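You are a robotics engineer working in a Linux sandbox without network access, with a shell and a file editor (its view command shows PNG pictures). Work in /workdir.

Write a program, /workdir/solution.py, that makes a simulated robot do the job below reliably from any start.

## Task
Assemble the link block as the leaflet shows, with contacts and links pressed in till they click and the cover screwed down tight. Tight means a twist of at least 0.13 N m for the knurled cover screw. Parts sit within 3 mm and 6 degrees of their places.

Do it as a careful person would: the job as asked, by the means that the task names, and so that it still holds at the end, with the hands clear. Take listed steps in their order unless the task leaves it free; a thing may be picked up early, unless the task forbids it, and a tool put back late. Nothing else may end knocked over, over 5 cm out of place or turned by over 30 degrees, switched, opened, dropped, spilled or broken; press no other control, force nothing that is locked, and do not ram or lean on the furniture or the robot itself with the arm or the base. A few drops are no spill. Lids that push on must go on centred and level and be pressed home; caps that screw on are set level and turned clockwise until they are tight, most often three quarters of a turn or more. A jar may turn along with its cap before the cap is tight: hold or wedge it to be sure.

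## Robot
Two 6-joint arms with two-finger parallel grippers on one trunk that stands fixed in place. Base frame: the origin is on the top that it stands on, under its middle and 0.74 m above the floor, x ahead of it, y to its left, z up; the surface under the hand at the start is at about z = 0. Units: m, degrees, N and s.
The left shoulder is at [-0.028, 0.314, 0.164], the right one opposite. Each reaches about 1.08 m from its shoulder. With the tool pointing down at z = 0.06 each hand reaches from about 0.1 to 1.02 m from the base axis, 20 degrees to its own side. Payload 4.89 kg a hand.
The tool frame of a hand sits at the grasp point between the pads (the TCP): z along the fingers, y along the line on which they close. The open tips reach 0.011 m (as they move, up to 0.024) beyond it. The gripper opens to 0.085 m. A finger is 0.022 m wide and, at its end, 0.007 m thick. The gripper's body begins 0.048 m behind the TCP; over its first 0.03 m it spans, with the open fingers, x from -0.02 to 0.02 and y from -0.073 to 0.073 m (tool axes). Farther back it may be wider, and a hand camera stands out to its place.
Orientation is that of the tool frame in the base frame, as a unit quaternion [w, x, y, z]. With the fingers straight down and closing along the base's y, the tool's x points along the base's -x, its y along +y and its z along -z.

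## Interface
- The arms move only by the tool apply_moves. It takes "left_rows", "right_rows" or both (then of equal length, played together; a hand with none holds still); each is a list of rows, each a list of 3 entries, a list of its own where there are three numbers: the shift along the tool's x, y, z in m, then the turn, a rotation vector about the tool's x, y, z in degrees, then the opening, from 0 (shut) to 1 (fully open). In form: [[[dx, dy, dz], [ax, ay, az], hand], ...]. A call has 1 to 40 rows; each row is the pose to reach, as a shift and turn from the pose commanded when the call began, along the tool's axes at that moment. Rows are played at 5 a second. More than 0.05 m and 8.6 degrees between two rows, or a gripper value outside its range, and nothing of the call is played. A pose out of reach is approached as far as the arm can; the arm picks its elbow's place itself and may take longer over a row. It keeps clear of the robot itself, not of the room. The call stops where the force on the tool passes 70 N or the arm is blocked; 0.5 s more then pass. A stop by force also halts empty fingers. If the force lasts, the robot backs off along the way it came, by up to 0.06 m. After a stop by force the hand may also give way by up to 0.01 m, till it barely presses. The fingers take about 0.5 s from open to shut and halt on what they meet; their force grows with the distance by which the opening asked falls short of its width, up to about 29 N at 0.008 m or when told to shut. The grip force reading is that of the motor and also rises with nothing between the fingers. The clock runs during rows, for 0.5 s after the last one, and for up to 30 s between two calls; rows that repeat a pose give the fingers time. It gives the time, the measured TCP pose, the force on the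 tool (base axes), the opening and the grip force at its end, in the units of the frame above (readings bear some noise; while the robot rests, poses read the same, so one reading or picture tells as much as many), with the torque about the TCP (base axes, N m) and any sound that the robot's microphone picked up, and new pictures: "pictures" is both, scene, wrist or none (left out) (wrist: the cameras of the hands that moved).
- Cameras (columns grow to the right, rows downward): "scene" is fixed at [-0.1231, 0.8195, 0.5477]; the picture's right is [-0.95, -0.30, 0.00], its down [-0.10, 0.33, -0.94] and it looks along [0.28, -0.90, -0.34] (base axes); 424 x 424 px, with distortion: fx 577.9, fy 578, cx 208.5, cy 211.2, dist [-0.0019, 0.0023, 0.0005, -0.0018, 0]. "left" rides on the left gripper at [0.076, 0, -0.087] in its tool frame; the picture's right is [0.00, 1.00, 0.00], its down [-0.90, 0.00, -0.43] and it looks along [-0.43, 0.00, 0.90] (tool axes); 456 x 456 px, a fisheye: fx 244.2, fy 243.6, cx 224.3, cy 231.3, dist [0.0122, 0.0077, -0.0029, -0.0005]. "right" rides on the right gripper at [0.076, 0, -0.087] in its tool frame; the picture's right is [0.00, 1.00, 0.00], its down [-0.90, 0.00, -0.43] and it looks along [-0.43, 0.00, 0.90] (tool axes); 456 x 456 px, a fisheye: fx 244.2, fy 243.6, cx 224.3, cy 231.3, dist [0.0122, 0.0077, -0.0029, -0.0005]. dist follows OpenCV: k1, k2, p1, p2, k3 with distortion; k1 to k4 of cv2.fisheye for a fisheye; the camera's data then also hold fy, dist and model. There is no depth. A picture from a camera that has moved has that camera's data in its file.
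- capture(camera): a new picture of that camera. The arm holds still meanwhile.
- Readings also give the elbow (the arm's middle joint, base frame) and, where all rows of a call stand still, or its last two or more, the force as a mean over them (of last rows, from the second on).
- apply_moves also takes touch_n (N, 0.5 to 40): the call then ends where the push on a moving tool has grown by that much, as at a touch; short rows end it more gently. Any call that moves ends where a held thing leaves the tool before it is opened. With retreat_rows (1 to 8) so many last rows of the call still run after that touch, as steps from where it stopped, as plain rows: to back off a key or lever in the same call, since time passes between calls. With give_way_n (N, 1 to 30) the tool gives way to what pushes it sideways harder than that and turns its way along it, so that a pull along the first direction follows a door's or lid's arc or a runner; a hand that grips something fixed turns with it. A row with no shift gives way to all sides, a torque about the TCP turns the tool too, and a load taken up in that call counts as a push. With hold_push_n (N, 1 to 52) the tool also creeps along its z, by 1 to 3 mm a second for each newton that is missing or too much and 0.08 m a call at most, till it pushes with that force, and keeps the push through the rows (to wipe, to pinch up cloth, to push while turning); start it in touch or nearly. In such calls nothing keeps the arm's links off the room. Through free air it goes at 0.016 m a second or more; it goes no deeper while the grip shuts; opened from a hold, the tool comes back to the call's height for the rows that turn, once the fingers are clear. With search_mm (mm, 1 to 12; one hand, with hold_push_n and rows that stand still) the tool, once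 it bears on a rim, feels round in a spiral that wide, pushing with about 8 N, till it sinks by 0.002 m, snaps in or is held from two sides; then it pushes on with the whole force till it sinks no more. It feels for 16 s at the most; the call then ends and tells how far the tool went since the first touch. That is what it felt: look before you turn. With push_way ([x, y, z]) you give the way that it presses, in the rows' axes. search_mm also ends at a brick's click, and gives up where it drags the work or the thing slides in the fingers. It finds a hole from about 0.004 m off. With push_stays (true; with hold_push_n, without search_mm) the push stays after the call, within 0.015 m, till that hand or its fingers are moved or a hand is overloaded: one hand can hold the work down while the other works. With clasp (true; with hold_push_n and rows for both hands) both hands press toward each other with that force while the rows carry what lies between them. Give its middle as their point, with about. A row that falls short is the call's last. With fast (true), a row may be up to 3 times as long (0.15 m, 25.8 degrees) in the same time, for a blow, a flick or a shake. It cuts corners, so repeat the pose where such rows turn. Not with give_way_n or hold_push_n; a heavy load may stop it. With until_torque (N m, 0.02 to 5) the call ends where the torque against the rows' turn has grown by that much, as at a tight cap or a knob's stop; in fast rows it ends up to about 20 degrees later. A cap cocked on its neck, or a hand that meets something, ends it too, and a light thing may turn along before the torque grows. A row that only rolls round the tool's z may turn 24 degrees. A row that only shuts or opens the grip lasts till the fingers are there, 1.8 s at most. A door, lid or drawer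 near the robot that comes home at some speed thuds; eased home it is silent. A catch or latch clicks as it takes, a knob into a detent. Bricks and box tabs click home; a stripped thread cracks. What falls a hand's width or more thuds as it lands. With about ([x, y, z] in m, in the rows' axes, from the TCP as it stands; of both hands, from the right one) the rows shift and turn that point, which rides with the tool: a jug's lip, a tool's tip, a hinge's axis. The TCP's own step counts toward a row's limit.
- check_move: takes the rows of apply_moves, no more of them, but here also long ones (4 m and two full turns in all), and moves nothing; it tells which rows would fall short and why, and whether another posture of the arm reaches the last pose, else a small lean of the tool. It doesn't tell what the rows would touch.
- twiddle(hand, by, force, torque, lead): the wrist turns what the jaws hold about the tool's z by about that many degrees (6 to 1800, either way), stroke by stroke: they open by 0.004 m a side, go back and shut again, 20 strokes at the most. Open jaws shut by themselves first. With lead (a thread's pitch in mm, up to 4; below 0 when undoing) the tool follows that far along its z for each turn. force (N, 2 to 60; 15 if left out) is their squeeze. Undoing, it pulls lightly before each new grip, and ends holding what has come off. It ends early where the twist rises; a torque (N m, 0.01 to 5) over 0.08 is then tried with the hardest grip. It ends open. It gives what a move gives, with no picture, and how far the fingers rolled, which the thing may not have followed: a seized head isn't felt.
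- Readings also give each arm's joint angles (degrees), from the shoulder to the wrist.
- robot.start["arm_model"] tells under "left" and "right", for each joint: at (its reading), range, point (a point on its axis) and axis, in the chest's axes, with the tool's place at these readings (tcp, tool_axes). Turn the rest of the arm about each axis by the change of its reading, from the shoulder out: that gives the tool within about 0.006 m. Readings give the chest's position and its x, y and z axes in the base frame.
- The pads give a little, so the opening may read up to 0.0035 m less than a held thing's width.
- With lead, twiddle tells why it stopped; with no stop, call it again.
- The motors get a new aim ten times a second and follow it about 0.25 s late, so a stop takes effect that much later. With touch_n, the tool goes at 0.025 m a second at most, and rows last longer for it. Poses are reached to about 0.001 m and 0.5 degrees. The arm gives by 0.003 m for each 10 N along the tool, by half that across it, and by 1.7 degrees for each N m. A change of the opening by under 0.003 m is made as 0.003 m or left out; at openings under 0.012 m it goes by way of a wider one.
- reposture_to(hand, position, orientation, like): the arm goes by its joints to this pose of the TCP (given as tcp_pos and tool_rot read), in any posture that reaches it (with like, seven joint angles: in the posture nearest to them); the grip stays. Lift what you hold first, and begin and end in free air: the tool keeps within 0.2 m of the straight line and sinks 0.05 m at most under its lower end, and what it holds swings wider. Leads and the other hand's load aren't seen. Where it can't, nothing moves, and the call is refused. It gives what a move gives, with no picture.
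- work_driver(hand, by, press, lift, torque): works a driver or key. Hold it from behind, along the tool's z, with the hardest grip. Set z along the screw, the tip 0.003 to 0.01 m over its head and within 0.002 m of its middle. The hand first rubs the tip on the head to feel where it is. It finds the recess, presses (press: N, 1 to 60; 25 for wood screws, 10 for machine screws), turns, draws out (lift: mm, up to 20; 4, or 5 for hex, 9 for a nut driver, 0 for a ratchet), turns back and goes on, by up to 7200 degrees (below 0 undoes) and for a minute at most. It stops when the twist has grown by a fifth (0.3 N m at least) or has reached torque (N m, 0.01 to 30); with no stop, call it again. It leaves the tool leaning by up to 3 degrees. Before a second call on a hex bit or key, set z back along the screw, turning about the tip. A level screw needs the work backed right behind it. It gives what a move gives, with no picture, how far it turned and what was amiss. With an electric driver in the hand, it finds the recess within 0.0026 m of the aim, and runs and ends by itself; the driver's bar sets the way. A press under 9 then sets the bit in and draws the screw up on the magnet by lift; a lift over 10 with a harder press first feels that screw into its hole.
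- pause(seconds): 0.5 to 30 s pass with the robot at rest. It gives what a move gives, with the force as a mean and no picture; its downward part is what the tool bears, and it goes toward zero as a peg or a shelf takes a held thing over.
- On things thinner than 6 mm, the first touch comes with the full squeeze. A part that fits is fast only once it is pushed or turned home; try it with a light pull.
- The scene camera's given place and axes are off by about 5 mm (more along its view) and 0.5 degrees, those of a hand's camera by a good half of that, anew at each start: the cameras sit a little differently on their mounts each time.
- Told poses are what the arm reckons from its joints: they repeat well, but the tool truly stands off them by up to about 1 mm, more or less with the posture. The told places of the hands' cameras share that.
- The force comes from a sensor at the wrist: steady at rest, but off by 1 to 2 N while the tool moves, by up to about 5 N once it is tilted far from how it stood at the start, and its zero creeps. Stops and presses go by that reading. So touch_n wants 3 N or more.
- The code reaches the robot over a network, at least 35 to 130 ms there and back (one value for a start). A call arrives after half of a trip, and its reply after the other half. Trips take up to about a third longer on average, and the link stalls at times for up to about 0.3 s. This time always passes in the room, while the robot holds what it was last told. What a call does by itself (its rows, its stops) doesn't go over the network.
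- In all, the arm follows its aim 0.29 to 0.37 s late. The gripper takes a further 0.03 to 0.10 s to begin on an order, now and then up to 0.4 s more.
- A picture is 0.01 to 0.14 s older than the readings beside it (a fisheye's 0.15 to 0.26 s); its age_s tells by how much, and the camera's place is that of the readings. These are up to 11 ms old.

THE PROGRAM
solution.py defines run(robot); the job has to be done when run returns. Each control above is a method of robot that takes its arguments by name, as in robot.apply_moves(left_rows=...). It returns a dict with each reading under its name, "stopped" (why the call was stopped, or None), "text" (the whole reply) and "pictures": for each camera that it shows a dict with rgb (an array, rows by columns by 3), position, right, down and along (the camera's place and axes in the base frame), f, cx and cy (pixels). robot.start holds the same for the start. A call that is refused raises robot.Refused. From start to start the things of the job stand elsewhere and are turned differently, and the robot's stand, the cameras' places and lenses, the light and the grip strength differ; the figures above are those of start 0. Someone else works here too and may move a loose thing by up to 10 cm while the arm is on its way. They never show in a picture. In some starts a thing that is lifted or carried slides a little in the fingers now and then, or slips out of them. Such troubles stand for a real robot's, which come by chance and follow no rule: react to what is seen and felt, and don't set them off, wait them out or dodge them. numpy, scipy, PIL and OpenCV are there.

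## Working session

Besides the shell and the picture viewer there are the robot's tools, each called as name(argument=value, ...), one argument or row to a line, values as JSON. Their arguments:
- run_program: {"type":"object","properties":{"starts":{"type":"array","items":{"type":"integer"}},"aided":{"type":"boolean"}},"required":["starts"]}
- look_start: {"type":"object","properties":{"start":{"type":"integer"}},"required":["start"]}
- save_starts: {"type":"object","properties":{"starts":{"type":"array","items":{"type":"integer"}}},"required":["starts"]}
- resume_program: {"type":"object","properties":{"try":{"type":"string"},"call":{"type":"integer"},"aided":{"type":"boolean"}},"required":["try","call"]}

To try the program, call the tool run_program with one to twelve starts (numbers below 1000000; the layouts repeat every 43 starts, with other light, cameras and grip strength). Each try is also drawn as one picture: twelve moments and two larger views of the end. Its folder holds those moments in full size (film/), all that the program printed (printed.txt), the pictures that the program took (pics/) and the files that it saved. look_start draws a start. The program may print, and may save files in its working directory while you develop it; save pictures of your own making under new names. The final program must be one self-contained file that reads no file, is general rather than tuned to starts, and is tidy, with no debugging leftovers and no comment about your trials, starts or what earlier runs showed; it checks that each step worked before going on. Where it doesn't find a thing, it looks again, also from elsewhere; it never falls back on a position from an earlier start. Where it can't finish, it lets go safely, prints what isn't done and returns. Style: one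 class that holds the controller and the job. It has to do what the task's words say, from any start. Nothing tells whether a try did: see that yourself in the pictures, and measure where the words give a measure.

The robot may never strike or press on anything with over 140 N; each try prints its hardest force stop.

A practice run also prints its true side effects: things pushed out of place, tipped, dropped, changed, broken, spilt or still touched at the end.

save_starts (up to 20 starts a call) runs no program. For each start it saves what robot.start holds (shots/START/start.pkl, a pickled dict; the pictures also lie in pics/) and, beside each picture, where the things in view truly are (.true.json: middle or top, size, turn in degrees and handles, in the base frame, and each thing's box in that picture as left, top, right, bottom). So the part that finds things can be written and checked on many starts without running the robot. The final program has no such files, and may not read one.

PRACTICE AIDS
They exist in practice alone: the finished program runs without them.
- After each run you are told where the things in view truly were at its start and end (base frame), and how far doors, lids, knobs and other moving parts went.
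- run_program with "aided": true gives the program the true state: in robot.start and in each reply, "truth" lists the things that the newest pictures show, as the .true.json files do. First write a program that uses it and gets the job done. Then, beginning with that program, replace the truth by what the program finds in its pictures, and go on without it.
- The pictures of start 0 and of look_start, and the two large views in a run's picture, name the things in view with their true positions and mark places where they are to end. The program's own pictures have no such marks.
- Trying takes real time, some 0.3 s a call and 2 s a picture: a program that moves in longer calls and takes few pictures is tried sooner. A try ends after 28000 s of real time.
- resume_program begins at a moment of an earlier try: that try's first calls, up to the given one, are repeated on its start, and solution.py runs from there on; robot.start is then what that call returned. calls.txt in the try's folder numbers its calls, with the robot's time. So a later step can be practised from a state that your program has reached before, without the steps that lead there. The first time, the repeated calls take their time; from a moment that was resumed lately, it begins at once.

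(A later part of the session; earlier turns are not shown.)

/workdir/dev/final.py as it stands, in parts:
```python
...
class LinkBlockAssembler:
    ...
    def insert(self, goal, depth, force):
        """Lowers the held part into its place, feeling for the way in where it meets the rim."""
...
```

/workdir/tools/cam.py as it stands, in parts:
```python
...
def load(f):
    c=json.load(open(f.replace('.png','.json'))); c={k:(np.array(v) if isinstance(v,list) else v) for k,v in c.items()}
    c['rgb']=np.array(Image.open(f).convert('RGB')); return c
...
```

```bash
cd /workdir; ls; ls dev; wc -l dev/*.py; cat dev/final.py
```

```text
dev
pics
runs
shots
solution.py
start0
tools
v
cal.pkl
entry1.py
entry2.py
entry3.py
final.py
final_v1.py
lib.py
t1.py
t2.py
t3.py
t4.py
t5.py
tail.py
vis.py
   23 dev/entry1.py
   15 dev/entry2.py
   39 dev/entry3.py
  620 dev/final.py
  609 dev/final_v1.py
   32 dev/lib.py
   18 dev/t1.py
   21 dev/t2.py
   28 dev/t3.py
   31 dev/t4.py
   30 dev/t5.py
   44 dev/tail.py
  161 dev/vis.py
 1671 total
"""Assembles the link block: contacts, links, barriers, cover and cover screws.

The left arm does the work and finds everything with its wrist camera; the right
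arm is folded out of its way. A thing's pose is (x, y, z, yaw), its frame has x
pointing away from the robot, and a hand pose is (x, y, z, yaw, lean) of the
point between the fingertips. Units are m, N and degrees.
"""
import cv2
import numpy as np
from scipy.optimize import least_squares
from scipy.spatial.transform import Rotation

TIP = 0.0238                                  # fingertips beyond the TCP
CAMERA = np.array([0.076, 0, -0.087 - TIP])   # wrist camera from the fingertips, tool axes
CLEAR = 0.125                                 # fingertip height that clears all the work

# The kit: places on the base and on the two trays.
SOCKETS = [(x, y) for x in (0.022, -0.022) for y in (0.04, 0, -0.04)]   # back row first
PHASES = {'red': (0, 0.04), 'yellow': (0, 0), 'blue': (0, -0.04)}
GROOVES = [(0, 0.02), (0, -0.02)]
POSTS = [(0, 0.07), (0, -0.07)]
CONTACT_HOLES = [(x, y) for y in (-0.033, 0.033) for x in (0.06, 0, -0.06)]
LINK_SLOTS = [(-0.0526, y) for y in (0.046, 0, -0.046)]
BARRIER_SLOTS = [(0.0497, 0.046), (0.0497, 0.0038)]
SCREW_HOLES = [(0.0235, -0.0442), (0.0776, -0.0442)]

# Colour, outline and height by which each thing is first picked out, and the widest gap in its colour.
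OUTLINES = {'base': ('blue', (0.084, 0.164), 0.033, 0.048),
            'contact tray': ('green', (0.186, 0.130), 0.012, 0.008),
            'link tray': ('green', (0.201, 0.136), 0.012, 0.008),
            'cover': ('amber', (0.054, 0.164), 0.026, 0.028)}
OVERVIEWS = [(0.36, -0.2, 0.23, 0, 0), (0.34, -0.08, 0.28, 0, 0),
             (0.34, -0.3, 0.24, 0, 0), (0.24, -0.2, 0.3, -90, 0)]

# Kinds of model edge, the mix of colours in which each one brightens outward, and
# whether it shows on a thing's near side (1), its far side (-1) or on both (0).
RIM, BROW, FOOT, HOLE, LINE, WARM_RIM, WARM_FOOT, KNOB = range(8)
CHANNELS = np.array([[0.33] * 3, [-0.6] * 3] + [[0.33] * 3] * 3 + [[-0.7, 0, 0.7]] * 2 + [[0.7, 0, -0.7]])
SIDES = np.array([-1, 1, 1, 0, 0, -1, 1, -1])


class LinkBlockAssembler:

    def __init__(self, robot):
        self.robot = robot
        self.state = robot.start
        self.opening = {'left': 0.3, 'right': 0.1}
        self.picture = None
        self.grey = None
        self.mount = np.zeros(6)
        self.level = 0.0
        self.models = self.edge_models()
        self.poses = {}
        self.raised = dict.fromkeys(OUTLINES, 0.0)
        self.clicked = False
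        self.aim = {hand: self.tool(hand) for hand in self.opening}

    # ---------------------------------------------------------------- motion

    @staticmethod
    def attitude(yaw, lean):
        """Tool axes; a positive lean tips the wrist toward the camera's side."""
        return Rotation.from_euler('ZY', [yaw, 180 - lean], degrees=True).as_matrix()

    @staticmethod
    def turn(yaw):
        c, s = np.cos(np.radians(yaw)), np.sin(np.radians(yaw))
        return np.array([[c, -s], [s, c]])

    def tool(self, hand='left'):
        w, x, y, z = self.state[hand + '_tool_rot']
        return np.array(self.state[hand + '_tcp_pos']), Rotation.from_quat([x, y, z, w]).as_matrix()

    def here(self, hand='left'):
        tcp, axes = self.tool(hand)
        yaw = (np.degrees(np.arctan2(-axes[0, 1], axes[1, 1])) + 225) % 360 - 225
        return np.r_[tcp + axes[:, 2] * TIP, yaw, -np.degrees(np.arcsin(axes[2, 0]))]

    def rows(self, path, opening, hand='left'):
        tcp, axes = self.aim[hand]
        rows = []
        for pose in path:
            goal = self.attitude(*pose[3:])
            shift = axes.T @ (pose[:3] - goal[:, 2] * TIP - tcp)
            swing = Rotation.from_matrix(axes.T @ goal).as_rotvec(degrees=True)
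            rows.append([shift.tolist(), swing.tolist(), opening])
        return rows

    @staticmethod
    def line(start, goal, step, swing):
        way = np.asarray(goal) - start
        count = int(max(np.linalg.norm(way[:3]) / step, np.linalg.norm(way[3:]) / swing)) + 1
        return [start + way * (i + 1) / count for i in range(count)]

    def note(self, reply):
        self.state = reply
        self.picture = reply.get('pictures', {}).get('left')
        for line in reply['text'].split('\n'):
            if line.startswith('heard'):
                self.clicked = 'pop' not in line and (self.clicked or 'snap' in line)
        return reply['stopped']

    def play(self, rows, hand='left', **options):
        """Plays rows and keeps track of the pose that the arm was last told."""
        stopped = self.note(self.robot.apply_moves(**{hand + '_rows': rows}, **options))
        (tcp, axes), (real_tcp, real_axes) = self.aim[hand], self.tool(hand)
        way = axes @ rows[-1][0]
        if stopped and "row's line" in stopped:
            self.aim[hand] = tcp + way * ((real_tcp - tcp) @ way) / (way @ way), axes
        elif stopped or 'hold_push_n' in options:
            self.aim[hand] = real_tcp, real_axes
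        else:
            tcp, axes = tcp + way, axes @ Rotation.from_rotvec(rows[-1][1], degrees=True).as_matrix()
            share = 0.25 if np.linalg.norm(way) > 0.005 and 'touch_n' not in options else 0
            self.aim[hand] = (tcp + share * (real_tcp - tcp),
                              Rotation.from_matrix(np.stack([axes, real_axes])).mean([1 - share, share]).as_matrix())
        if stopped and 'left the tool' in stopped:
            raise LookupError('dropped')
        return stopped

    def move(self, goal, look=False, step=0.045, hand='left'):
        """Goes to a hand pose through free air."""
        path = self.line(self.here(hand), goal, step, 8)
        while path:
            part, path = path[:20], path[20:]
            rest = [] if path else part[-1:] * (3 if look else 1)
            options = {'pictures': 'wrist'} if look and not path else {}
            stopped = self.play(self.rows(part + rest, self.opening[hand], hand), hand, **options)
            if stopped:
                raise RuntimeError(f'the {hand} arm was stopped: {stopped}')

    def rise(self, height=CLEAR):
        pose = self.here()
        if pose[2] < height - 0.004:
            pose[2] = height
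            self.move(pose, step=0.02)

    def travel(self, goal, look=True, height=CLEAR):
        """Goes up, across and down to a hand pose."""
        goal = np.array(goal, float)
        if np.abs(self.here() - goal)[:2].max() > 0.006 or np.abs(self.here() - goal)[3:].max() > 4:
            self.rise(height)
            if goal[2] < height - 0.004:
                self.move(np.r_[goal[:2], height, goal[3:]])
        self.move(goal, look)

    def feel(self, shift, force, step=0.004):
        """Shifts the hand until it meets that force; tells whether it did."""
        way = self.aim['left'][1].T @ shift
        count = min(int(np.linalg.norm(way) / step) + 1, 38)
        rows = [[(way * min(i + 1, count) / count).tolist(), [0, 0, 0], self.opening['left']]
                for i in range(count + 1)]
        return bool(self.play(rows, touch_n=force))

    def lower(self, height, force, step=0.004):
        return self.feel([0, 0, height - self.here()[2]], force, step)

    def fingers(self, opening):
        self.opening['left'] = opening
        self.play([[[0, 0, 0], [0, 0, 0], opening]] * 2)
        return self.state['left_opening']

    def reaches(self, *poses):
        start, path = self.here(), []
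        for pose in poses:
            path += self.line(start, pose, 0.1, 45)
            start = path[-1]
        return 'every row is in reach' in self.robot.check_move(left_rows=self.rows(path, 0.45))['text']

    # ---------------------------------------------------------------- vision

    @staticmethod
    def edge_models():
        """Edge points of each thing: x, y, z, outward normal and kind."""
        def box(centre, size, z, kind, margin=0.0025, pitch=0.004):
            points = []
            for axis in (0, 1):
                half = size[1 - axis] / 2 - margin
                for t in np.linspace(-half, half, int(2 * half / pitch) + 2) if half > 0 else ():
                    for normal in np.eye(2)[[axis, axis]] * [[1], [-1]]:
                        points.append([*(centre + normal * size[axis] / 2 + t * normal[::-1]), z, *normal, kind])
            return points

        def ring(centre, diameter, z, kind):
            angles = np.linspace(0, 2 * np.pi, 20, endpoint=False)
            return [[*(centre + n * diameter / 2), z, *n, kind] for n in np.c_[np.cos(angles), np.sin(angles)]]

        def tray(size):
            return box((0, 0), size, 0.016, RIM, 0.008, 0.006) + box((0, 0), size, 0, FOOT, 0.008, 0.006)

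        models = {
            'base': [box((0, 0), (0.0839, 0.1637), 0.033, kind, 0.005) for kind in (RIM, BROW)]
            + [ring(at, 0.006, 0.073, HOLE) + ring(at, 0.0135, 0.069, WARM_RIM) for at in POSTS]
            + [box(at, (0.0147, 0.018), 0.033, HOLE, 0.003) for at in SOCKETS]
            + [box(at, (0.077, 0.0048), 0.033, HOLE, 0.003, 0.005) for at in GROOVES],
            'contact tray': [tray((0.1858, 0.130))] + [ring(at, 0.0265, 0.016, LINE) for at in CONTACT_HOLES],
            'link tray': [tray((0.2012, 0.136))]
            + [box(at, (0.0686, 0.0186), 0.016, LINE) for at in LINK_SLOTS]
            + [box(at, (0.0809, 0.0078), 0.016, LINE, pitch=0.006) for at in BARRIER_SLOTS]
            + [ring(at, 0.0245, 0.016, LINE) for at in SCREW_HOLES],
            'cover': [box((0, 0), (0.0537, 0.1637), z, kind, 0.006) for z, kind in ((0.026, WARM_RIM), (0.022, WARM_FOOT))]
            + [ring((0, 0), 0.018, 0.041, KNOB)]}
        return {name: np.vstack(parts) for name, parts in models.items()}

    def camera(self, picture=None, mount=None):
        """A picture with the camera's place corrected for how it sits on its mount."""
        picture = picture or self.picture
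        mount = self.mount if mount is None else mount
        u, _, v = np.linalg.svd(np.stack([picture['right'], picture['down'], picture['along']], 1))
        return dict(picture, place=picture['position'] + u @ v @ mount[:3],
                    axes=u @ v @ Rotation.from_rotvec(mount[3:], degrees=True).as_matrix())

    @staticmethod
    def project(camera, points):
        x, y, z = np.moveaxis((points - camera['place']) @ camera['axes'], -1, 0)
        radius = np.hypot(x, y) + 1e-12
        angle = np.arctan2(radius, z)
        scale = angle * np.polyval([*camera['dist'][3::-1], 1], angle ** 2) / radius
        return np.stack([camera['cx'] + camera['f'] * x * scale, camera['cy'] + camera['fy'] * y * scale], -1)

    @staticmethod
    def in_sight(camera, pixels):
        """Whether pixels lie in the image circle and above the fingers."""
        u, v = pixels[..., 0] - camera['cx'], pixels[..., 1] - camera['cy']
        return (np.hypot(u, v) < 255) & (np.abs(u) < 220) & (v > -227) & (v < 21)

    def colours(self, camera, pixels):
        """Colours at these pixels, with the bench as (1, 1, 1)."""
        pixels = pixels.astype(np.float32)
        return cv2.remap(camera['rgb'].astype(np.float32), pixels[..., 0], pixels[..., 1], cv2.INTER_CUBIC,
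                         borderMode=cv2.BORDER_REPLICATE) / (1 if self.grey is None else self.grey)

    def top_view(self, centre, size, cell, yaw=0):
        """The newest picture laid onto a level plane: colours, what is in sight, and x, y."""
        camera = self.camera()
        spans = [np.arange(-int(s / cell / 2), int(s / cell / 2) + 1) * cell for s in size]
        xy = np.stack(np.meshgrid(*spans, indexing='ij'), -1) @ self.turn(yaw).T + centre[:2]
        pixels = self.project(camera, np.dstack([xy, np.full(xy.shape[:2], centre[2])]))
        return self.colours(camera, pixels), self.in_sight(camera, pixels), xy

    @staticmethod
    def likeness(image, colour):
        """From -1 to 1, how much each pixel has that colour."""
        r, g, b = np.moveaxis(np.log(np.maximum(image, 0) + 0.04), -1, 0)
        margins = {'green': (g - r - 0.12, g - b - 0.02), 'blue': (b - r - 0.25, b - g - 0.12),
                   'amber': (r - b - 0.7, r - g - 0.25), 'brass': (r - b - 0.25, r - g),
                   'red': (r - g - 0.55, 0.4 + b - g), 'yellow': (g - b - 0.6, r - g)}
        return np.clip(np.minimum(*margins[colour]) * 10, -1, 1)

    def rectangles(self, score, size, cell, border, count):
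        """The best places (row, column, yaw, score) for a rectangle with a clear border."""
        reach = int((np.hypot(*size) / 2 + border) / cell) + 2
        grid = np.stack(np.meshgrid(*[np.arange(-reach, reach + 1) * cell] * 2, indexing='ij'), -1)
        yaws, maps = np.arange(-90, 90, 3), []
        for yaw in yaws:
            gap = (np.abs(grid @ self.turn(yaw)) - np.array(size) / 2).max(-1)
            inside = np.clip(0.5 - gap / cell, 0, 1)
            kernel = inside * (1 + (gap > -border)) - (1 - inside) * (gap < border)
            maps.append(cv2.filter2D(score.astype(np.float32), -1, (kernel / np.abs(kernel).sum()).astype(np.float32),
                                     borderType=cv2.BORDER_CONSTANT))
        best, which, places = np.max(maps, 0), np.argmax(maps, 0), []
        for _ in range(count):
            i, j = np.unravel_index(best.argmax(), best.shape)
            places.append((i, j, yaws[which[i, j]], best[i, j]))
            cv2.circle(best, (int(j), int(i)), int(0.7 * min(size) / cell), -1, -1)
        return places

    def placed(self, model, pose):
        return np.c_[model[:, :2] @ self.turn(pose[3]).T, model[:, 2]] + pose[:3]

    def profiles(self, camera, model, pose, reach):
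        """Edge strength across each visible model point, in quarter pixels out to reach."""
        points = self.placed(model, pose)
        outward = np.c_[model[:, 3:5] @ self.turn(pose[3]).T, np.zeros(len(model))]
        pixels, kind = self.project(camera, points), model[:, 5].astype(int)
        facing = ((camera['place'] - points) * outward).sum(1) > 0
        shown = self.in_sight(camera, pixels) & (SIDES[kind] != np.where(facing, -1, 1))
        if shown.sum() < 25:
            return None
        points, outward, pixels, kind = points[shown], outward[shown], pixels[shown], kind[shown]
        along = self.project(camera, points + np.cross(outward, [0, 0, 1e-4])) - pixels
        along /= np.linalg.norm(along, axis=1, keepdims=True)
        normal = along[:, ::-1] * [-1, 1]
        normal *= np.sign((normal * (self.project(camera, points + outward * 1e-4) - pixels)).sum(1))[:, None]
< truncated lines 322-356 >
...pose, 0
            votes = np.clip(found[3] / 0.1, 0, 1) ** 2 / 2 + np.clip(found[3] / 0.5, 0, 1)
            votes = cv2.GaussianBlur(votes, (0, 0), span[0] * 300, sigmaY=0.01)
            slopes = np.stack([self.misfit(camera, found, pose + d / 100) * 100 for d in np.diag(span)])
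            index = np.clip(np.rint((grid @ slopes + 20) * 4).astype(int), 0, votes.shape[1] - 1)
            pose += grid[votes[np.arange(len(votes)), index].sum(1).argmax()] * span
        for reach in (2, 1.5):
            found = self.edges(camera, model, pose, reach)
            if found is None:
                return pose, 0
            stiffness = 1e4 if name == 'cover' else 1000
            pose = least_squares(lambda p: np.r_[self.misfit(camera, found, p), [(p[2] - height) * stiffness] * 4],
                                 pose, loss='cauchy', f_scale=0.4, x_scale=[1e-3, 1e-3, 1e-3, 1]).x
        agree = np.abs(self.misfit(camera, found, pose)) < 0.8
        return pose, min((found[0][agree, 3:5] ** 2).sum(0) / (found[3] + 5))

    def search(self, name):
        """Looks for a thing all over the newest picture."""
        colour, size, z, gap = OUTLINES[name]
        image, shown, xy = self.top_view(np.array([0.32, -0.22, z + self.raised[name]]), (0.56, 0.8), 0.0025)
        disc = cv2.getStructuringElement(cv2.MORPH_ELLIPSE, (int(gap / 0.0025),) * 2)
        patches = cv2.morphologyEx(np.where(shown, self.likeness(image, colour), -1), cv2.MORPH_CLOSE, disc) * shown
        fits = [self.fit(name, [*xy[i, j], self.level + self.raised[name], yaw + flip])
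                for i, j, yaw, score in self.rectangles(patches, size, 0.0025, 0.008, 2)
                for flip in ((0, 180) if name == 'link tray' else (0,)) if score > 0.1]
        pose, share = max(fits, key=lambda f: f[1], default=(None, 0))
        self.log('search', name, pose, share)
        return pose if share > 0.35 else None

    def find(self, name):
        """Finds a thing anew, from one overview after another."""
        for overview in OVERVIEWS:
            self.travel(overview)
            if self.grey is None:
                image, shown, _ = self.top_view(np.array([0.3, -0.2, 0]), (0.36, 0.6), 0.004)
                light = image[shown].mean(1)
                self.grey = np.median(image[shown][light > np.median(light)], 0)
            pose = self.search(name)
            if pose is not None:
                self.poses[name] = pose
                return
        raise RuntimeError(f'the {name} was not found')

    def confirm(self, name):
        """Measures a thing in the newest picture; false if it has moved and had to be found anew."""
        known = self.poses[name]
        pose, share = self.fit(name, [*known[:2], self.level + self.raised[name], known[3]])
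        self.log('confirm', name, pose, share)
        if share < 0.22 or np.abs(pose - known)[:2].max() > 0.005 or abs(pose[3] - known[3]) > 3:
            self.find(name)
            return False
        self.poses[name] = pose
        return True

    def spot(self, name, at, z, yaw=0, lean=0):
        """The hand pose over a place on a thing."""
        pose = self.poses[name]
        return np.r_[pose[:2] + self.turn(pose[3]) @ at, pose[2] + z, pose[3] + yaw, lean]

    def hover(self, name, at, z, yaw=0, lean=0, height=CLEAR):
        """Hovers over a place on a thing until the thing is seen to be there."""
        if name not in self.poses:
            self.find(name)
        for _ in range(5):
            self.travel(self.spot(name, at, z, yaw, lean), height=height)
            if self.confirm(name):
                return
        raise RuntimeError(f'the {name} could not be made out from close by')

    def under_camera(self, at, yaw, lean=0, short=0):
        """The place for the fingertips that brings the camera over a place, less so much."""
        offset = (self.attitude(yaw, lean) @ CAMERA)[:2]
        return at - offset * (1 - short / np.linalg.norm(offset))

    def calibrate(self):
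        """Finds how the camera sits on the hand, from views of the base on several sides."""
        for _ in range(3):
            self.find('base')
            views = []
            for yaw, lean, z, short in ((0, 0, 0.11, 0.03), (-180, 0, 0.11, 0.03), (-180, 25, 0.14, 0.12),
                                        (-90, 20, 0.11, 0.1), (0, -20, 0.11, 0)):
                self.travel(self.spot('base', self.under_camera((0, 0), yaw, lean, short), z, yaw, lean), height=z)
                pose, share = self.fit('base', self.poses['base'])
                if share > 0.4:
                    views.append((self.picture, self.edges(self.camera(), self.models['base'], pose, 1.5)))
            if len(views) < 5:
                continue

            def misfits(x):
                return [self.misfit(self.camera(picture, x[:6]), edges, x[6:]) for picture, edges in views]

            scale = np.array([0.006] * 3 + [0.6] * 3 + [1, 1, 0.003, 1000])
            x = least_squares(lambda x: np.concatenate(misfits(x) + [x / scale]), np.r_[self.mount, pose],
                              loss='cauchy', f_scale=0.4, x_scale=[1e-3] * 3 + [1] * 3 + [1e-3] * 3 + [1]).x
            self.log('calibrate', x, [np.median(np.abs(m)) for m in misfits(x)])
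            if max(np.median(np.abs(m)) for m in misfits(x)) < 0.7:
                self.mount, self.poses['base'], self.level = x[:6], x[6:], x[8]
                return
        raise RuntimeError('the camera could not be calibrated on the base')

    def fill(self, at, size):
        """Drops the edges of the base that a part now hides."""
        model = self.models['base']
        self.models['base'] = model[(np.abs(model[:, :2] - at) > np.array(size) / 2).any(1) | (model[:, 5] != HOLE)]

    def log(self, *a):
        pass

    # ------------------------------------------------------------------- job

    def take(self, goal, opening, width):
        """Lowers the open hand from its hover, grips and lifts; tells whether it holds that width."""
        self.opening['left'] = opening
        above = np.r_[goal[:2], self.here()[2], goal[3:]]
        self.move(above)
        blocked = self.lower(goal[2], 8)
        if blocked or abs(self.fingers(0) - width) > 0.0018:
            self.fingers(opening)
            self.rise()
            return False
        self.feel([0, 0, 0.02], 15)
        self.rise()
        return abs(self.state['left_opening'] - width) < 0.0018

    def insert(self, goal, depth, force):
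        """Lowers the held part into its place, feeling for the way in where it meets the rim."""
        above = np.r_[goal[:2], goal[2] + depth + 0.005, goal[3:]]
        self.move(above, step=0.02)
        self.lower(goal[2] - 0.006, min(force, 8), 0.003)
        if self.here()[2] > goal[2] + depth / 2:
            self.play([[[0, 0, 0], [0, 0, 0], 0]] * 3, hold_push_n=max(force, 9), search_mm=5,
                      push_way=(self.tool()[1].T @ [0, 0, -1]).tolist())
        elif force > 5:
            self.lower(goal[2] - 0.01, force, 0.002)
        self.log('insert', self.here() - goal, self.clicked)
        return self.here()[2] < goal[2] + depth / 2

    def press(self, at, top, force):
        """Presses on a part of the block with shut fingertips; gives how far it stands proud."""
        goal = self.spot('base', at, top, -90)
        self.rise(goal[2] + 0.012)
        self.opening['left'] = 0
        self.move(goal + [0, 0, 0.012, 0, 0])
        self.lower(goal[2] - 0.012, force, 0.002)
        proud = self.here()[2] - goal[2]
        self.log('press', proud, self.clicked)
        self.move(goal + [0, 0, 0.012, 0, 0], step=0.01)
        return proud

    def fit_contact(self, hole, socket):
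        for _ in range(3):
            self.opening['left'] = 0.3
            self.hover('contact tray', self.under_camera(hole, -90), 0.07, -90, height=0.11)
            image, _, xy = self.top_view(self.spot('contact tray', hole, 0.044), (0.04, 0.04), 0.0003)
            glint = cv2.morphologyEx(image[..., 0], cv2.MORPH_OPEN, np.ones((5, 5))) / np.median(image[..., 0])
            metal = np.maximum(self.likeness(image, 'brass'), np.clip(glint * 4 - 7, -1, 1))
            i, j, yaw, score = self.rectangles(metal, (0.0132, 0.0165), 0.0003, 0.002, 1)[0]
            self.log('contact', xy[i, j], yaw, score, xy[i, j] - self.spot('contact tray', hole, 0)[:2])
            tray = self.poses['contact tray']
            at, yaw = (xy[i, j] - tray[:2]) @ self.turn(tray[3]), yaw - 90 - tray[3]
            self.hover('contact tray', at, 0.06, yaw, height=0.06)
            if self.take(self.spot('contact tray', at, 0.030, yaw), 0.3, 0.013):
                break
        else:
            raise RuntimeError('a contact could not be taken')
        self.clicked = False
        self.hover('base', socket, 0.09, -90)
        if not self.insert(self.spot('base', socket, 0.037, -90), 0.02, 17):
            raise RuntimeError('a contact does not go in')
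        self.fingers(0.3)
        self.press(socket, 0.051, 28)
        self.fill(socket, (0.02, 0.022))

    def slide_tray(self):
        """Draws the link tray away from the right arm's foot if the links are out of reach there."""
        for shift in np.arange(0, 0.046, 0.005):
            poses = [self.spot('link tray', slot, z, -90, 20) + [shift - 0.006, 0, 0, 0, 0]
                     for slot in LINK_SLOTS for z in (0.08, 0.028, 0.08)]
            if self.reaches(*poses):
                break
        self.log('slide', shift)
        if shift:
            self.opening['left'] = 0.17
            self.hover('link tray', BARRIER_SLOTS[1], 0.07)
            self.move(self.spot('link tray', BARRIER_SLOTS[1], 0.06))
            self.lower(self.level + 0.023, 8)
            self.fingers(0)
            self.feel([shift, 0, 0], 12, 0.003)
            self.fingers(0.17)
            self.poses['link tray'][0] += shift

    def lean_for(self, at, z, yaw, leans):
        """The first lean at which a place on the link tray is well within reach."""
        for lean in leans:
            goal = self.spot('link tray', at, z, yaw, lean)
            above = goal + [0, 0, CLEAR - z, 0, 0]
            if self.reaches(above, goal, above + [0.005, -0.015, 0, 0, 0]):
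                return lean
        return leans[-1]

    def fit_link(self, slot, place):
        lean = self.lean_for(slot, 0.029, -90, (20, 28))
        for _ in range(3):
            self.opening['left'] = 0.42
            self.hover('link tray', slot, 0.07, -90, lean)
            if self.take(self.spot('link tray', slot, 0.029, -90, lean), 0.42, 0.024):
                break
        else:
            raise RuntimeError('a link could not be taken')
        self.clicked = False
        self.hover('base', place, 0.1, -90, lean)
        if not self.insert(self.spot('base', place, 0.056, -90, lean), 0.016, 15):
            raise RuntimeError('a link does not go in')
        self.fingers(0.42)
        self.press(place, 0.065, 32)

    def fit_barrier(self, slot, groove):
        lean = self.lean_for(slot, 0.033, -90, (0, 10, 20))
        for _ in range(3):
            self.opening['left'] = 1
            self.hover('link tray', slot, 0.07, -90, lean)
            if self.take(self.spot('link tray', slot, 0.033, -90, lean), 1, 0.076):
                break
        else:
            raise RuntimeError('a barrier could not be taken')
        self.hover('base', np.subtract(groove, (0, 0.01)), 0.11, -90, lean)
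        if not self.insert(self.spot('base', groove, 0.052, -90, lean), 0.008, 5):
            raise RuntimeError('a barrier does not go in')
        self.fingers(1)
        self.rise(0.09)
        self.press(groove, 0.067, 5)
        self.fill(groove, (0.08, 0.008))

    def fit_cover(self):
        for _ in range(3):
            self.opening['left'] = 0.4
            self.hover('cover', self.under_camera((0, 0), 0, 0, 0.04), 0.09)
            self.hover('cover', (0, 0), 0.07, height=0.07)
            if self.take(self.spot('cover', (0, 0), 0.029), 0.4, 0.018):
                break
        else:
            raise RuntimeError('the cover could not be taken')
        self.hover('base', (0.045, 0), CLEAR)
        self.move(self.spot('base', (0, 0), 0.095), look=True)
        self.log('cover in hand', *self.fit('cover', self.here()[:4] - [0, 0, 0.029, 0]), self.here())
        if not self.insert(self.spot('base', (0, 0), 0.076), 0.004, 5):
            raise RuntimeError('the cover does not go on')
        self.fingers(0.4)
        self.raised['cover'] = 0.047
        self.poses['cover'] = self.poses['base'] + [0, 0, 0.047, 0]

    def fit_screw(self, hole, post):
        lean = self.lean_for(hole, 0.0215, -90, (20, 28))
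        for _ in range(3):
            self.opening['left'] = 0.42
            self.hover('link tray', hole, 0.07, -90, lean)
            if self.take(self.spot('link tray', hole, 0.0215, -90, lean), 0.42, 0.02):
                break
        else:
            raise RuntimeError('a screw could not be taken')
        self.hover('cover', np.subtract(post, (0, 0.015)), 0.068, -90, lean)
        if not self.insert(self.spot('cover', post, 0.0375, -90, lean), 0.004, 4):
            raise RuntimeError('a screw does not go in')
        self.fingers(0.36)
        self.hover('cover', post, 0.078, 0)
        self.move(self.spot('cover', post, 0.053))
        self.lower(self.spot('cover', post, 0.036)[2], 6)
        for _ in range(4):
            if self.note(self.robot.twiddle(hand='left', by=900, force=15, lead=1.0, torque=0.17)):
                break
        self.aim['left'] = self.tool()
        self.opening['left'] = 0.36
        self.rise(0.11)
        self.poses['base'] = self.poses['cover'] - [0, 0, 0.047, 0]
        self.press(post, 0.086, 5)

    def assemble(self):
        self.move((0.38, 0.06, 0.25, 0, 0))
        for place in ((0.3, -0.27, 0.38), (0.3, -0.2, 0.64), (0.13, -0.07, 0.62)):
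            self.move((*place, 0, 0), hand='right')
        self.calibrate()
        for hole, socket in zip(CONTACT_HOLES, SOCKETS):
            self.fit_contact(hole, socket)
        self.hover('link tray', (0.04, 0.046), CLEAR, -90, 10)
        self.slide_tray()
        self.hover('link tray', (0.02, 0.046), CLEAR, -90, 10)
        shares = np.array([[self.likeness(self.top_view(self.spot('link tray', slot, 0.036), (0.012, 0.006), 0.001,
                                                        self.poses['link tray'][3])[0], colour).mean()
                            for slot in LINK_SLOTS] for colour in PHASES])
        self.log('colours', shares)
        for share, place in zip(shares, PHASES.values()):
            self.fit_link(LINK_SLOTS[share.argmax()], place)
        for slot, groove in zip(BARRIER_SLOTS, GROOVES):
            self.fit_barrier(slot, groove)
        self.fit_cover()
        for hole, post in zip(SCREW_HOLES, POSTS):
            self.fit_screw(hole, post)
        self.travel(OVERVIEWS[0])


def run(robot):
    LinkBlockAssembler(robot).assemble()
```

```bash
cd /workdir; cat dev/tail.py; echo ------; cat dev/lib.py; echo ------; cat dev/entry1.py; echo -----; cat dev/entry3.py; echo ----; cat dev/entry2.py
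```

```text
import pickle as _pk, sys as _sys, traceback as _tb
class _Spy:
    def __init__(s, robot):
        s._r = robot; s.start = robot.start; s.Refused = robot.Refused; s.n = 0; s.f = open('log.txt', 'w'); s.job = None
    def w(s, *a):
        def f(x):
            if isinstance(x, str): return x
            try: return np.array2string(np.asarray(x, float), precision=4, suppress_small=True, max_line_width=300).replace('\n', '')
            except Exception: return str(x)
        print(*[f(x) for x in a], file=s.f, flush=True)
    def __getattr__(s, name):
        def call(**k):
            r = getattr(s._r, name)(**k); s.n += 1
            who = '<'.join([f.name for f in _tb.extract_stack()[::-1] if f.name not in ('call', 'play', 'run', '<module>', 'assemble', '<lambda>', '_run_code', '_run_module_as_main')][:3])
            if name == 'check_move':
                s.w(f'#{s.n} check', r['text'][:110].replace('\n', ' ')); return r
            extra = [l for l in r['text'].split('\n') if not l.startswith(('left_', 'right_', 'chest', 'time_s', 'left joints', 'right joints', 'pictures', 'hardest', 'stops so'))]
            q = r['left_tool_rot']; R = Rotation.from_quat([*q[1:], q[0]]).as_matrix(); tip = np.array(r['left_tcp_pos']) + R[:, 2] * TIP
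            s.w(f"#{s.n} t{r['time_s']} {who}", (tip * 1e3).round(1), 'F', r['left_force'], 'o', r['left_opening'], r['left_finger_force'], {a: b for a, b in k.items() if 'rows' not in a and a != 'pictures'} or '',
                str(extra or '').replace('the force on the tool changed by as much as was asked', 'TOUCH').replace("; the commanded pose now lies on the row's line, as far along as the tool got", ''))
            for c, p in r.get('pictures', {}).items():
                _pk.dump({'pic': p, 'r': {a: b for a, b in r.items() if a != 'pictures'}, 'who': who, 'mount': s.job.mount, 'grey': s.job.grey, 'level': s.job.level, 'poses': dict(s.job.poses)}, open(f'p_{s.n:03d}.pkl', 'wb'))
            if r.get('pictures') and 'truth' in r:
                for t in r['truth']:
                    d = np.array(t['centre']) - tip
                    if np.hypot(*d[:2]) < 0.02 and d[2] > -0.035 and r['left_finger_force'] > 10 and 'base' not in t['name']:
                        s.w('      held', t['name'], (R.T @ d * 1e3).round(1), 'yaw', t['yaw'], 'tilt', t['tilt'])
            return r
        return call
def run(robot):
    spy = _Spy(robot); job = LinkBlockAssembler(spy); spy.job = job; job.log = lambda *a: spy.w('   >>', *a)
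    try:
        DEV_ENTRY(job) if 'DEV_ENTRY' in globals() else job.assemble()
    except Exception:
        spy.w(_tb.format_exc()); print(_tb.format_exc()[-300:])
def _restore(j, run, n):
    import glob
    f = [f for f in sorted(glob.glob(f'/workdir/runs/{run}/p_*.pkl')) if int(f[-7:-4]) <= n][-1]
    p = _pk.load(open(f, 'rb')); j.mount, j.grey, j.level, j.poses = p['mount'], p['grey'], p['level'], p['poses']
def _truth(j, name):
    j.play([[[0, 0, 0], [0, 0, 0], j.opening['left']]], pictures='wrist'); r = j.state
    return [t for t in r['truth'] if name in t['name'] and t['centre'][1] < 0.1]
------
import sys, pickle, glob, importlib, numpy as np, cv2
sys.path[:0]=['/workdir/tools','/workdir/dev']
from mont import mont
import final
from final import *
np.set_printoptions(precision=2,suppress=True,linewidth=200)
class R:
    def __init__(s,r): s.start=r
def job(p):
    j=final.LinkBlockAssembler(R(p['r'])); j.picture=p['pic']; j.mount=p['mount']; j.grey=p['grey']; j.level=p['level']; j.poses={k:v.copy() for k,v in p['poses'].items()}; return j
def pics(run): 
    out=[]
    for f in sorted(glob.glob(f'/workdir/runs/{run}/p_*.pkl')):
        p=pickle.load(open(f,'rb')); p['n']=int(f[-7:-4]); out.append(p)
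    return out
def one(run,n):
    p=pickle.load(open(f'/workdir/runs/{run}/p_{n:03d}.pkl','rb')); p['n']=n; return p
def th(p,n): return [t for t in p['r']['truth'] if n in t['name'] and t['centre'][1]<0.07]
def draw(j,name,pose,s=2,crop=(0,456)):
    cam=j.camera(); m=j.models[name]; im=cv2.resize(cam['rgb'],None,fx=s,fy=s,interpolation=cv2.INTER_CUBIC)
    pts=j.placed(m,pose); px=j.project(cam,pts)
    out=np.c_[m[:,3:5]@j.turn(pose[3]).T,np.zeros(len(m))]; facing=((cam['place']-pts)*out).sum(1)>0
    for q,k,f in zip(px,m[:,5],facing):
        if k==(RIM if f else FOOT): continue
        cv2.circle(im,(int((q[0]+.5)*s*16-8),int((q[1]+.5)*s*16-8)),12,[(255,0,0),(0,255,0),(255,255,0),(255,0,255),(0,255,255),(255,0,0),(255,255,255),(255,128,0)][int(k)%8],-1,cv2.LINE_AA,4)
    return im[crop[0]*s:crop[1]*s]
def cases(pat='028_*'):
    out=[]
    for d in sorted(glob.glob(f'/workdir/runs/{pat}')):
        for c in pickle.load(open(d+'/cases.pkl','rb')):
            c['run']=d.split('/')[-1]; out.append(c)
    return out
------

def _mine(j):
    return [t for t in j._truth if t['centre'][1] < 0.1]
def DEV_ENTRY(j):
    note = j.note; j._truth = j.robot.start['truth']
    def note2(r):
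        if r.get('truth'): j._truth = r['truth']
        return note(r)
    j.note = note2
    def wrap(name):
        f = getattr(j, name)
        def g(*a):
            try: f(*a)
            except (LookupError, RuntimeError) as e:
                h = j.here(); j.log('EVENT', name, str(a), repr(e), h); print('EVENT', name, a[-1:], repr(e)[:50], (h[:3] * 1e3).round())
                if isinstance(e, RuntimeError): raise
                j.opening['left'] = 0.3; j.rise(0.14); j.move(np.r_[h[:2] + [0, -0.05], 0.16, -90, 0], look=True)
                for t in _mine(j):
                    if t['tilt'] > 3: j.log('EVENT now', t['name'], t['centre'], t['yaw'], t['tilt']); print('  now', t['name'], t['centre'], t['tilt'])
                if name != 'fit_contact': raise
        setattr(j, name, g)
    for n in ('fit_contact', 'fit_link', 'fit_barrier', 'fit_cover', 'fit_screw'): wrap(n)
    j.assemble()
-----
def DEV_ENTRY(j):
    rng = np.random.default_rng(int(j.robot.start['left_tcp_pos'][0] * 1e5))
    j.move((0.38, 0.06, 0.25, 0, 0))
    for place in ((0.3, -0.27, 0.38), (0.3, -0.2, 0.64), (0.13, -0.07, 0.62)):
        j.move((*place, 0, 0), hand='right')
    j.calibrate(); j.find('cover'); j.find('contact tray'); j.find('link tray'); j.slide_tray()
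    cases = []
    def truth(name): return [t for t in j.state['truth'] if name in t['name'] and t['centre'][1] < 0.1 and 'base' not in t['name']]
    def drop(name, key):
        before = [np.array(t['centre']) for t in (j.travel(j.here() * [1, 1, 0, 1, 1] + [0, 0, 0.125, 0, 0]) or truth(name))]
        h = j.here(); others = [b for b in before if np.linalg.norm(b - h[:3]) > 0.03]
        j.move(h + [*rng.normal(0, 0.003, 2), rng.uniform(-0.05, 0), 0, rng.normal(0, 3)])
        try: j.fingers(min(1, j.state['left_opening'] / 0.085 + 0.2))
        except LookupError: pass
        j.opening['left'] = 0; j.rise(); j.travel(OVERVIEWS[0]); n = [j.robot.n]
        T = truth(name)
        if not T: print('lost', name); return
        t = min(T, key=lambda t: np.hypot(*(np.array(t['centre']) - h[:3])[:2]) + any(np.linalg.norm(t['centre'] - o) < 0.004 for o in others))
        c = np.array(t['centre'])
        for off in ((-0.06, 0), (0.06, 0), (0, 0.08), (0.1, 0.1), (0.05, 0.15), (0.12, 0.05)):
            g = np.r_[j.under_camera(c[:2] + off, -90, 10), 0.105, -90, 10]; g[0] = min(g[0], 0.42); g[1] = max(g[1], -0.46)
            if len(n) < 4 and j.reaches(g + [0, 0, 0.03, 0, 0], g): j.travel(g, height=0.105); n.append(j.robot.n)
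        cases.append(dict(name=name, key=key, truth=t, pics=n, at=h, poses=dict(j.poses))); _pk.dump(cases, open('cases.pkl', 'wb'))
        j.log('CASE', name, str(t), n); print(name[:4], t['centre'][2], t['tilt'], end='; ')
    def pick(tray, at, z, yaw, lean, o, w):
        j.opening['left'] = o; j.hover(tray, at, 0.07, yaw, lean)
        try: return j.take(j.spot(tray, at, z, yaw, lean), o, w)
        except LookupError: return True
    for k in (0, 2, 4):
        j.hover('contact tray', CONTACT_HOLES[k], 0.07, -90); c = j.spot('contact tray', CONTACT_HOLES[k], 0.024)
        t = min(truth('fork'), key=lambda t: np.linalg.norm(t['centre'] - c[:3]))
        if pick('contact tray', CONTACT_HOLES[k], 0.03, t['yaw'] - c[3], 0, 0.3, 0.013): drop('fork', k)
    for k in (0, 1):
        if pick('link tray', SCREW_HOLES[k], 0.0215, -90, j.lean_for(SCREW_HOLES[k], 0.0215, -90, (20, 28)), 0.42, 0.02): drop('screw', k)
    for k in (0, 2):
        if pick('link tray', LINK_SLOTS[k], 0.025, -90, j.lean_for(LINK_SLOTS[k], 0.029, -90, (20, 28)), 0.42, 0.024): drop('blade', k)
    for k in (0,):
        if pick('link tray', BARRIER_SLOTS[k], 0.024, -90, 10, 1, 0.076): drop('barrier', k)
    if pick('cover', (0, 0), 0.029, 0, 0, 0.4, 0.018): drop('clear cover', 0)
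----
def DEV_ENTRY(j):
    out = []
    for yaw, o in ((-17, 0.0), (-107, 0.25), (-107, 1.0)):
        j.opening['left'] = o
        j.move((0.1, 0.3, 0.33, yaw, 0)); j.play([[[0, 0, 0], [0, 0, 0], o]] * 3, pictures='both'); out.append((j.state['pictures'], j.tool()))
    _pk.dump(out, open('hand.pkl', 'wb'))
    j.opening['left'] = 0.3; j.move((0.38, 0.06, 0.25, 0, 0))
    for place in ((0.3, -0.27, 0.38), (0.3, -0.2, 0.64), (0.13, -0.07, 0.62)):
        j.move((*place, 0, 0), hand='right')
    j.move((0.3, -0.2, 0.2, -90, 0))
    for name, pts in (('tray', [(0.17, -0.04, 0.025), (0.37, -0.04, 0.025)]), ('link', [(0.22, -0.47, 0.03), (0.175, -0.517, 0.01), (0.4, -0.48, 0.03)])):
        for p in pts:
            print(p)
            for lean in (-52, -25, 0, 25, 42):
                print(f'{lean:4d}', ''.join('#' if j.reaches(np.r_[p[:2], 0.125, yaw, lean], np.r_[p, yaw, lean]) else '.' for yaw in range(-210, 121, 30)))
```

```bash
cd /workdir; sed -n 255,300p dev/final.py; ls runs | tail -50; ls tools; cat tools/mont.py; ls shots | head -50 | tr '\n' ' '
```

```text
        for yaw in yaws:
            gap = (np.abs(grid @ self.turn(yaw)) - np.array(size) / 2).max(-1)
            inside = np.clip(0.5 - gap / cell, 0, 1)
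            kernel = inside * (1 + (gap > -border)) - (1 - inside) * (gap < border)
            maps.append(cv2.filter2D(score.astype(np.float32), -1, (kernel / np.abs(kernel).sum()).astype(np.float32),
                                     borderType=cv2.BORDER_CONSTANT))
        best, which, places = np.max(maps, 0), np.argmax(maps, 0), []
        for _ in range(count):
            i, j = np.unravel_index(best.argmax(), best.shape)
            places.append((i, j, yaws[which[i, j]], best[i, j]))
            cv2.circle(best, (int(j), int(i)), int(0.7 * min(size) / cell), -1, -1)
        return places

    def placed(self, model, pose):
        return np.c_[model[:, :2] @ self.turn(pose[3]).T, model[:, 2]] + pose[:3]

    def profiles(self, camera, model, pose, reach):
        """Edge strength across each visible model point, in quarter pixels out to reach."""
        points = self.placed(model, pose)
        outward = np.c_[model[:, 3:5] @ self.turn(pose[3]).T, np.zeros(len(model))]
        pixels, kind = self.project(camera, points), model[:, 5].astype(int)
        facing = ((camera['place'] - points) * outward).sum(1) > 0
        shown = self.in_sight(camera, pixels) & (SIDES[kind] != np.where(facing, -1, 1))
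        if shown.sum() < 25:
            return None
        points, outward, pixels, kind = points[shown], outward[shown], pixels[shown], kind[shown]
        along = self.project(camera, points + np.cross(outward, [0, 0, 1e-4])) - pixels
        along /= np.linalg.norm(along, axis=1, keepdims=True)
        normal = along[:, ::-1] * [-1, 1]
        normal *= np.sign((normal * (self.project(camera, points + outward * 1e-4) - pixels)).sum(1))[:, None]
        across = pixels[:, None] + np.arange(-reach - 2, reach + 2.01, 0.25)[:, None] * normal[:, None]
        colour = sum(self.colours(camera, across + k * along[:, None]) for k in (-1.2, 0, 1.2)) / 3
        level = (colour * CHANNELS[kind][:, None]).sum(2)
        before, after = level[:, :-16], level[:, 16:]
        ridge = 2 * level[:, 8:-8] - np.maximum(before, after) - (before + after) / 2
        strength = np.where((kind == LINE)[:, None], ridge, level[:, 12:-4] - level[:, 4:-12])
        return model[shown], pixels, normal, strength

    def edges(self, camera, model, pose, reach):
        """The picture's edges next to the model's: points, pixels, normals, and how many were sought."""
        found = self.profiles(camera, model, pose, reach)
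        if found is None:
            return None
        model, pixels, normal, strength = found
        peak = strength.argmax(1)
        inner = np.clip(peak, 1, strength.shape[1] - 2)
004_start0
005_start0
006_start0
007_start0
008_start0
009_start0
010_start0
011_start1
012_start0
013_start0
014_start0
015_start0
016_start0
017_start1
017_start12
017_start18
017_start23
017_start3
017_start7
018_start0
018_start1
018_start3
019_start0
020_start10
020_start2
020_start4
020_start5
020_start6
020_start7
020_start8
020_start9
021_start10
021_start11
021_start13
021_start14
021_start15
021_start2
022_start13
023_start13
024_start13
025_start13
026_start14
027_start10
028_start16
028_start17
028_start19
028_start20
028_start21
028_start22
029_start20
ba.py
cam.py
head.py
head2.py
kin.py
mont.py
truth.py
import sys
from PIL import Image, ImageDraw
def mont(files,out,cols=3,scale=1.0,crop=None,labels=None):
    ims=[Image.open(f).convert('RGB') if isinstance(f,str) else Image.fromarray(f) for f in files]
    if crop: ims=[i.crop(crop) for i in ims]
    ims=[i.resize((int(i.width*scale),int(i.height*scale)),Image.BICUBIC) for i in ims]
    w=max(i.width for i in ims);h=max(i.height for i in ims)
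    rows=(len(ims)+cols-1)//cols
    M=Image.new('RGB',(w*cols,h*rows))
    for k,i in enumerate(ims):
        M.paste(i,((k%cols)*w,(k//cols)*h))
        t=labels[k] if labels else (files[k][-28:] if isinstance(files[k],str) else str(k))
        ImageDraw.Draw(M).text(((k%cols)*w+3,(k//cols)*h+3),t,fill=(255,255,0))
    M.save(out)
if __name__=='__main__':
    mont(sys.argv[4:],sys.argv[1],int(sys.argv[2]),float(sys.argv[3]))
0 1 10 11 12 13 14 15 16 17 18 19 2 20 21 22 23 24 25 26 27 28 29 3 30 31 32 33 34 35 36 37 38 39 4 5 6 7 8 9 
```

```bash
cd /workdir; cat > /tmp/a.py <<'E'
import sys; sys.path.insert(0,'/workdir/dev')
from lib import *
H=pickle.load(open('/workdir/runs/029_start20/hand.pkl','rb'))
ims=[]
for pics_,(tcp,ax) in H:
    p=pics_['scene']; print(p.keys(), tcp, p['position'])
    im=cv2.resize(p['rgb'],None,fx=1.5,fy=1.5,interpolation=cv2.INTER_CUBIC); ims.append(im)
cv2.imwrite('/workdir/v/a.png',np.hstack(ims)[...,::-1])
E
python3 /tmp/a.py
```

```text
dict_keys(['position', 'right', 'down', 'along', 'f', 'cx', 'cy', 'fy', 'dist', 'model', 'age_s', 'rgb']) [0.11 0.29 0.35] [0.1  0.49 0.51]
dict_keys(['position', 'right', 'down', 'along', 'f', 'cx', 'cy', 'fy', 'dist', 'model', 'age_s', 'rgb']) [0.11 0.29 0.35] [0.1  0.49 0.51]
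dict_keys(['position', 'right', 'down', 'along', 'f', 'cx', 'cy', 'fy', 'dist', 'model', 'age_s', 'rgb']) [0.11 0.29 0.35] [0.1  0.49 0.51]
```

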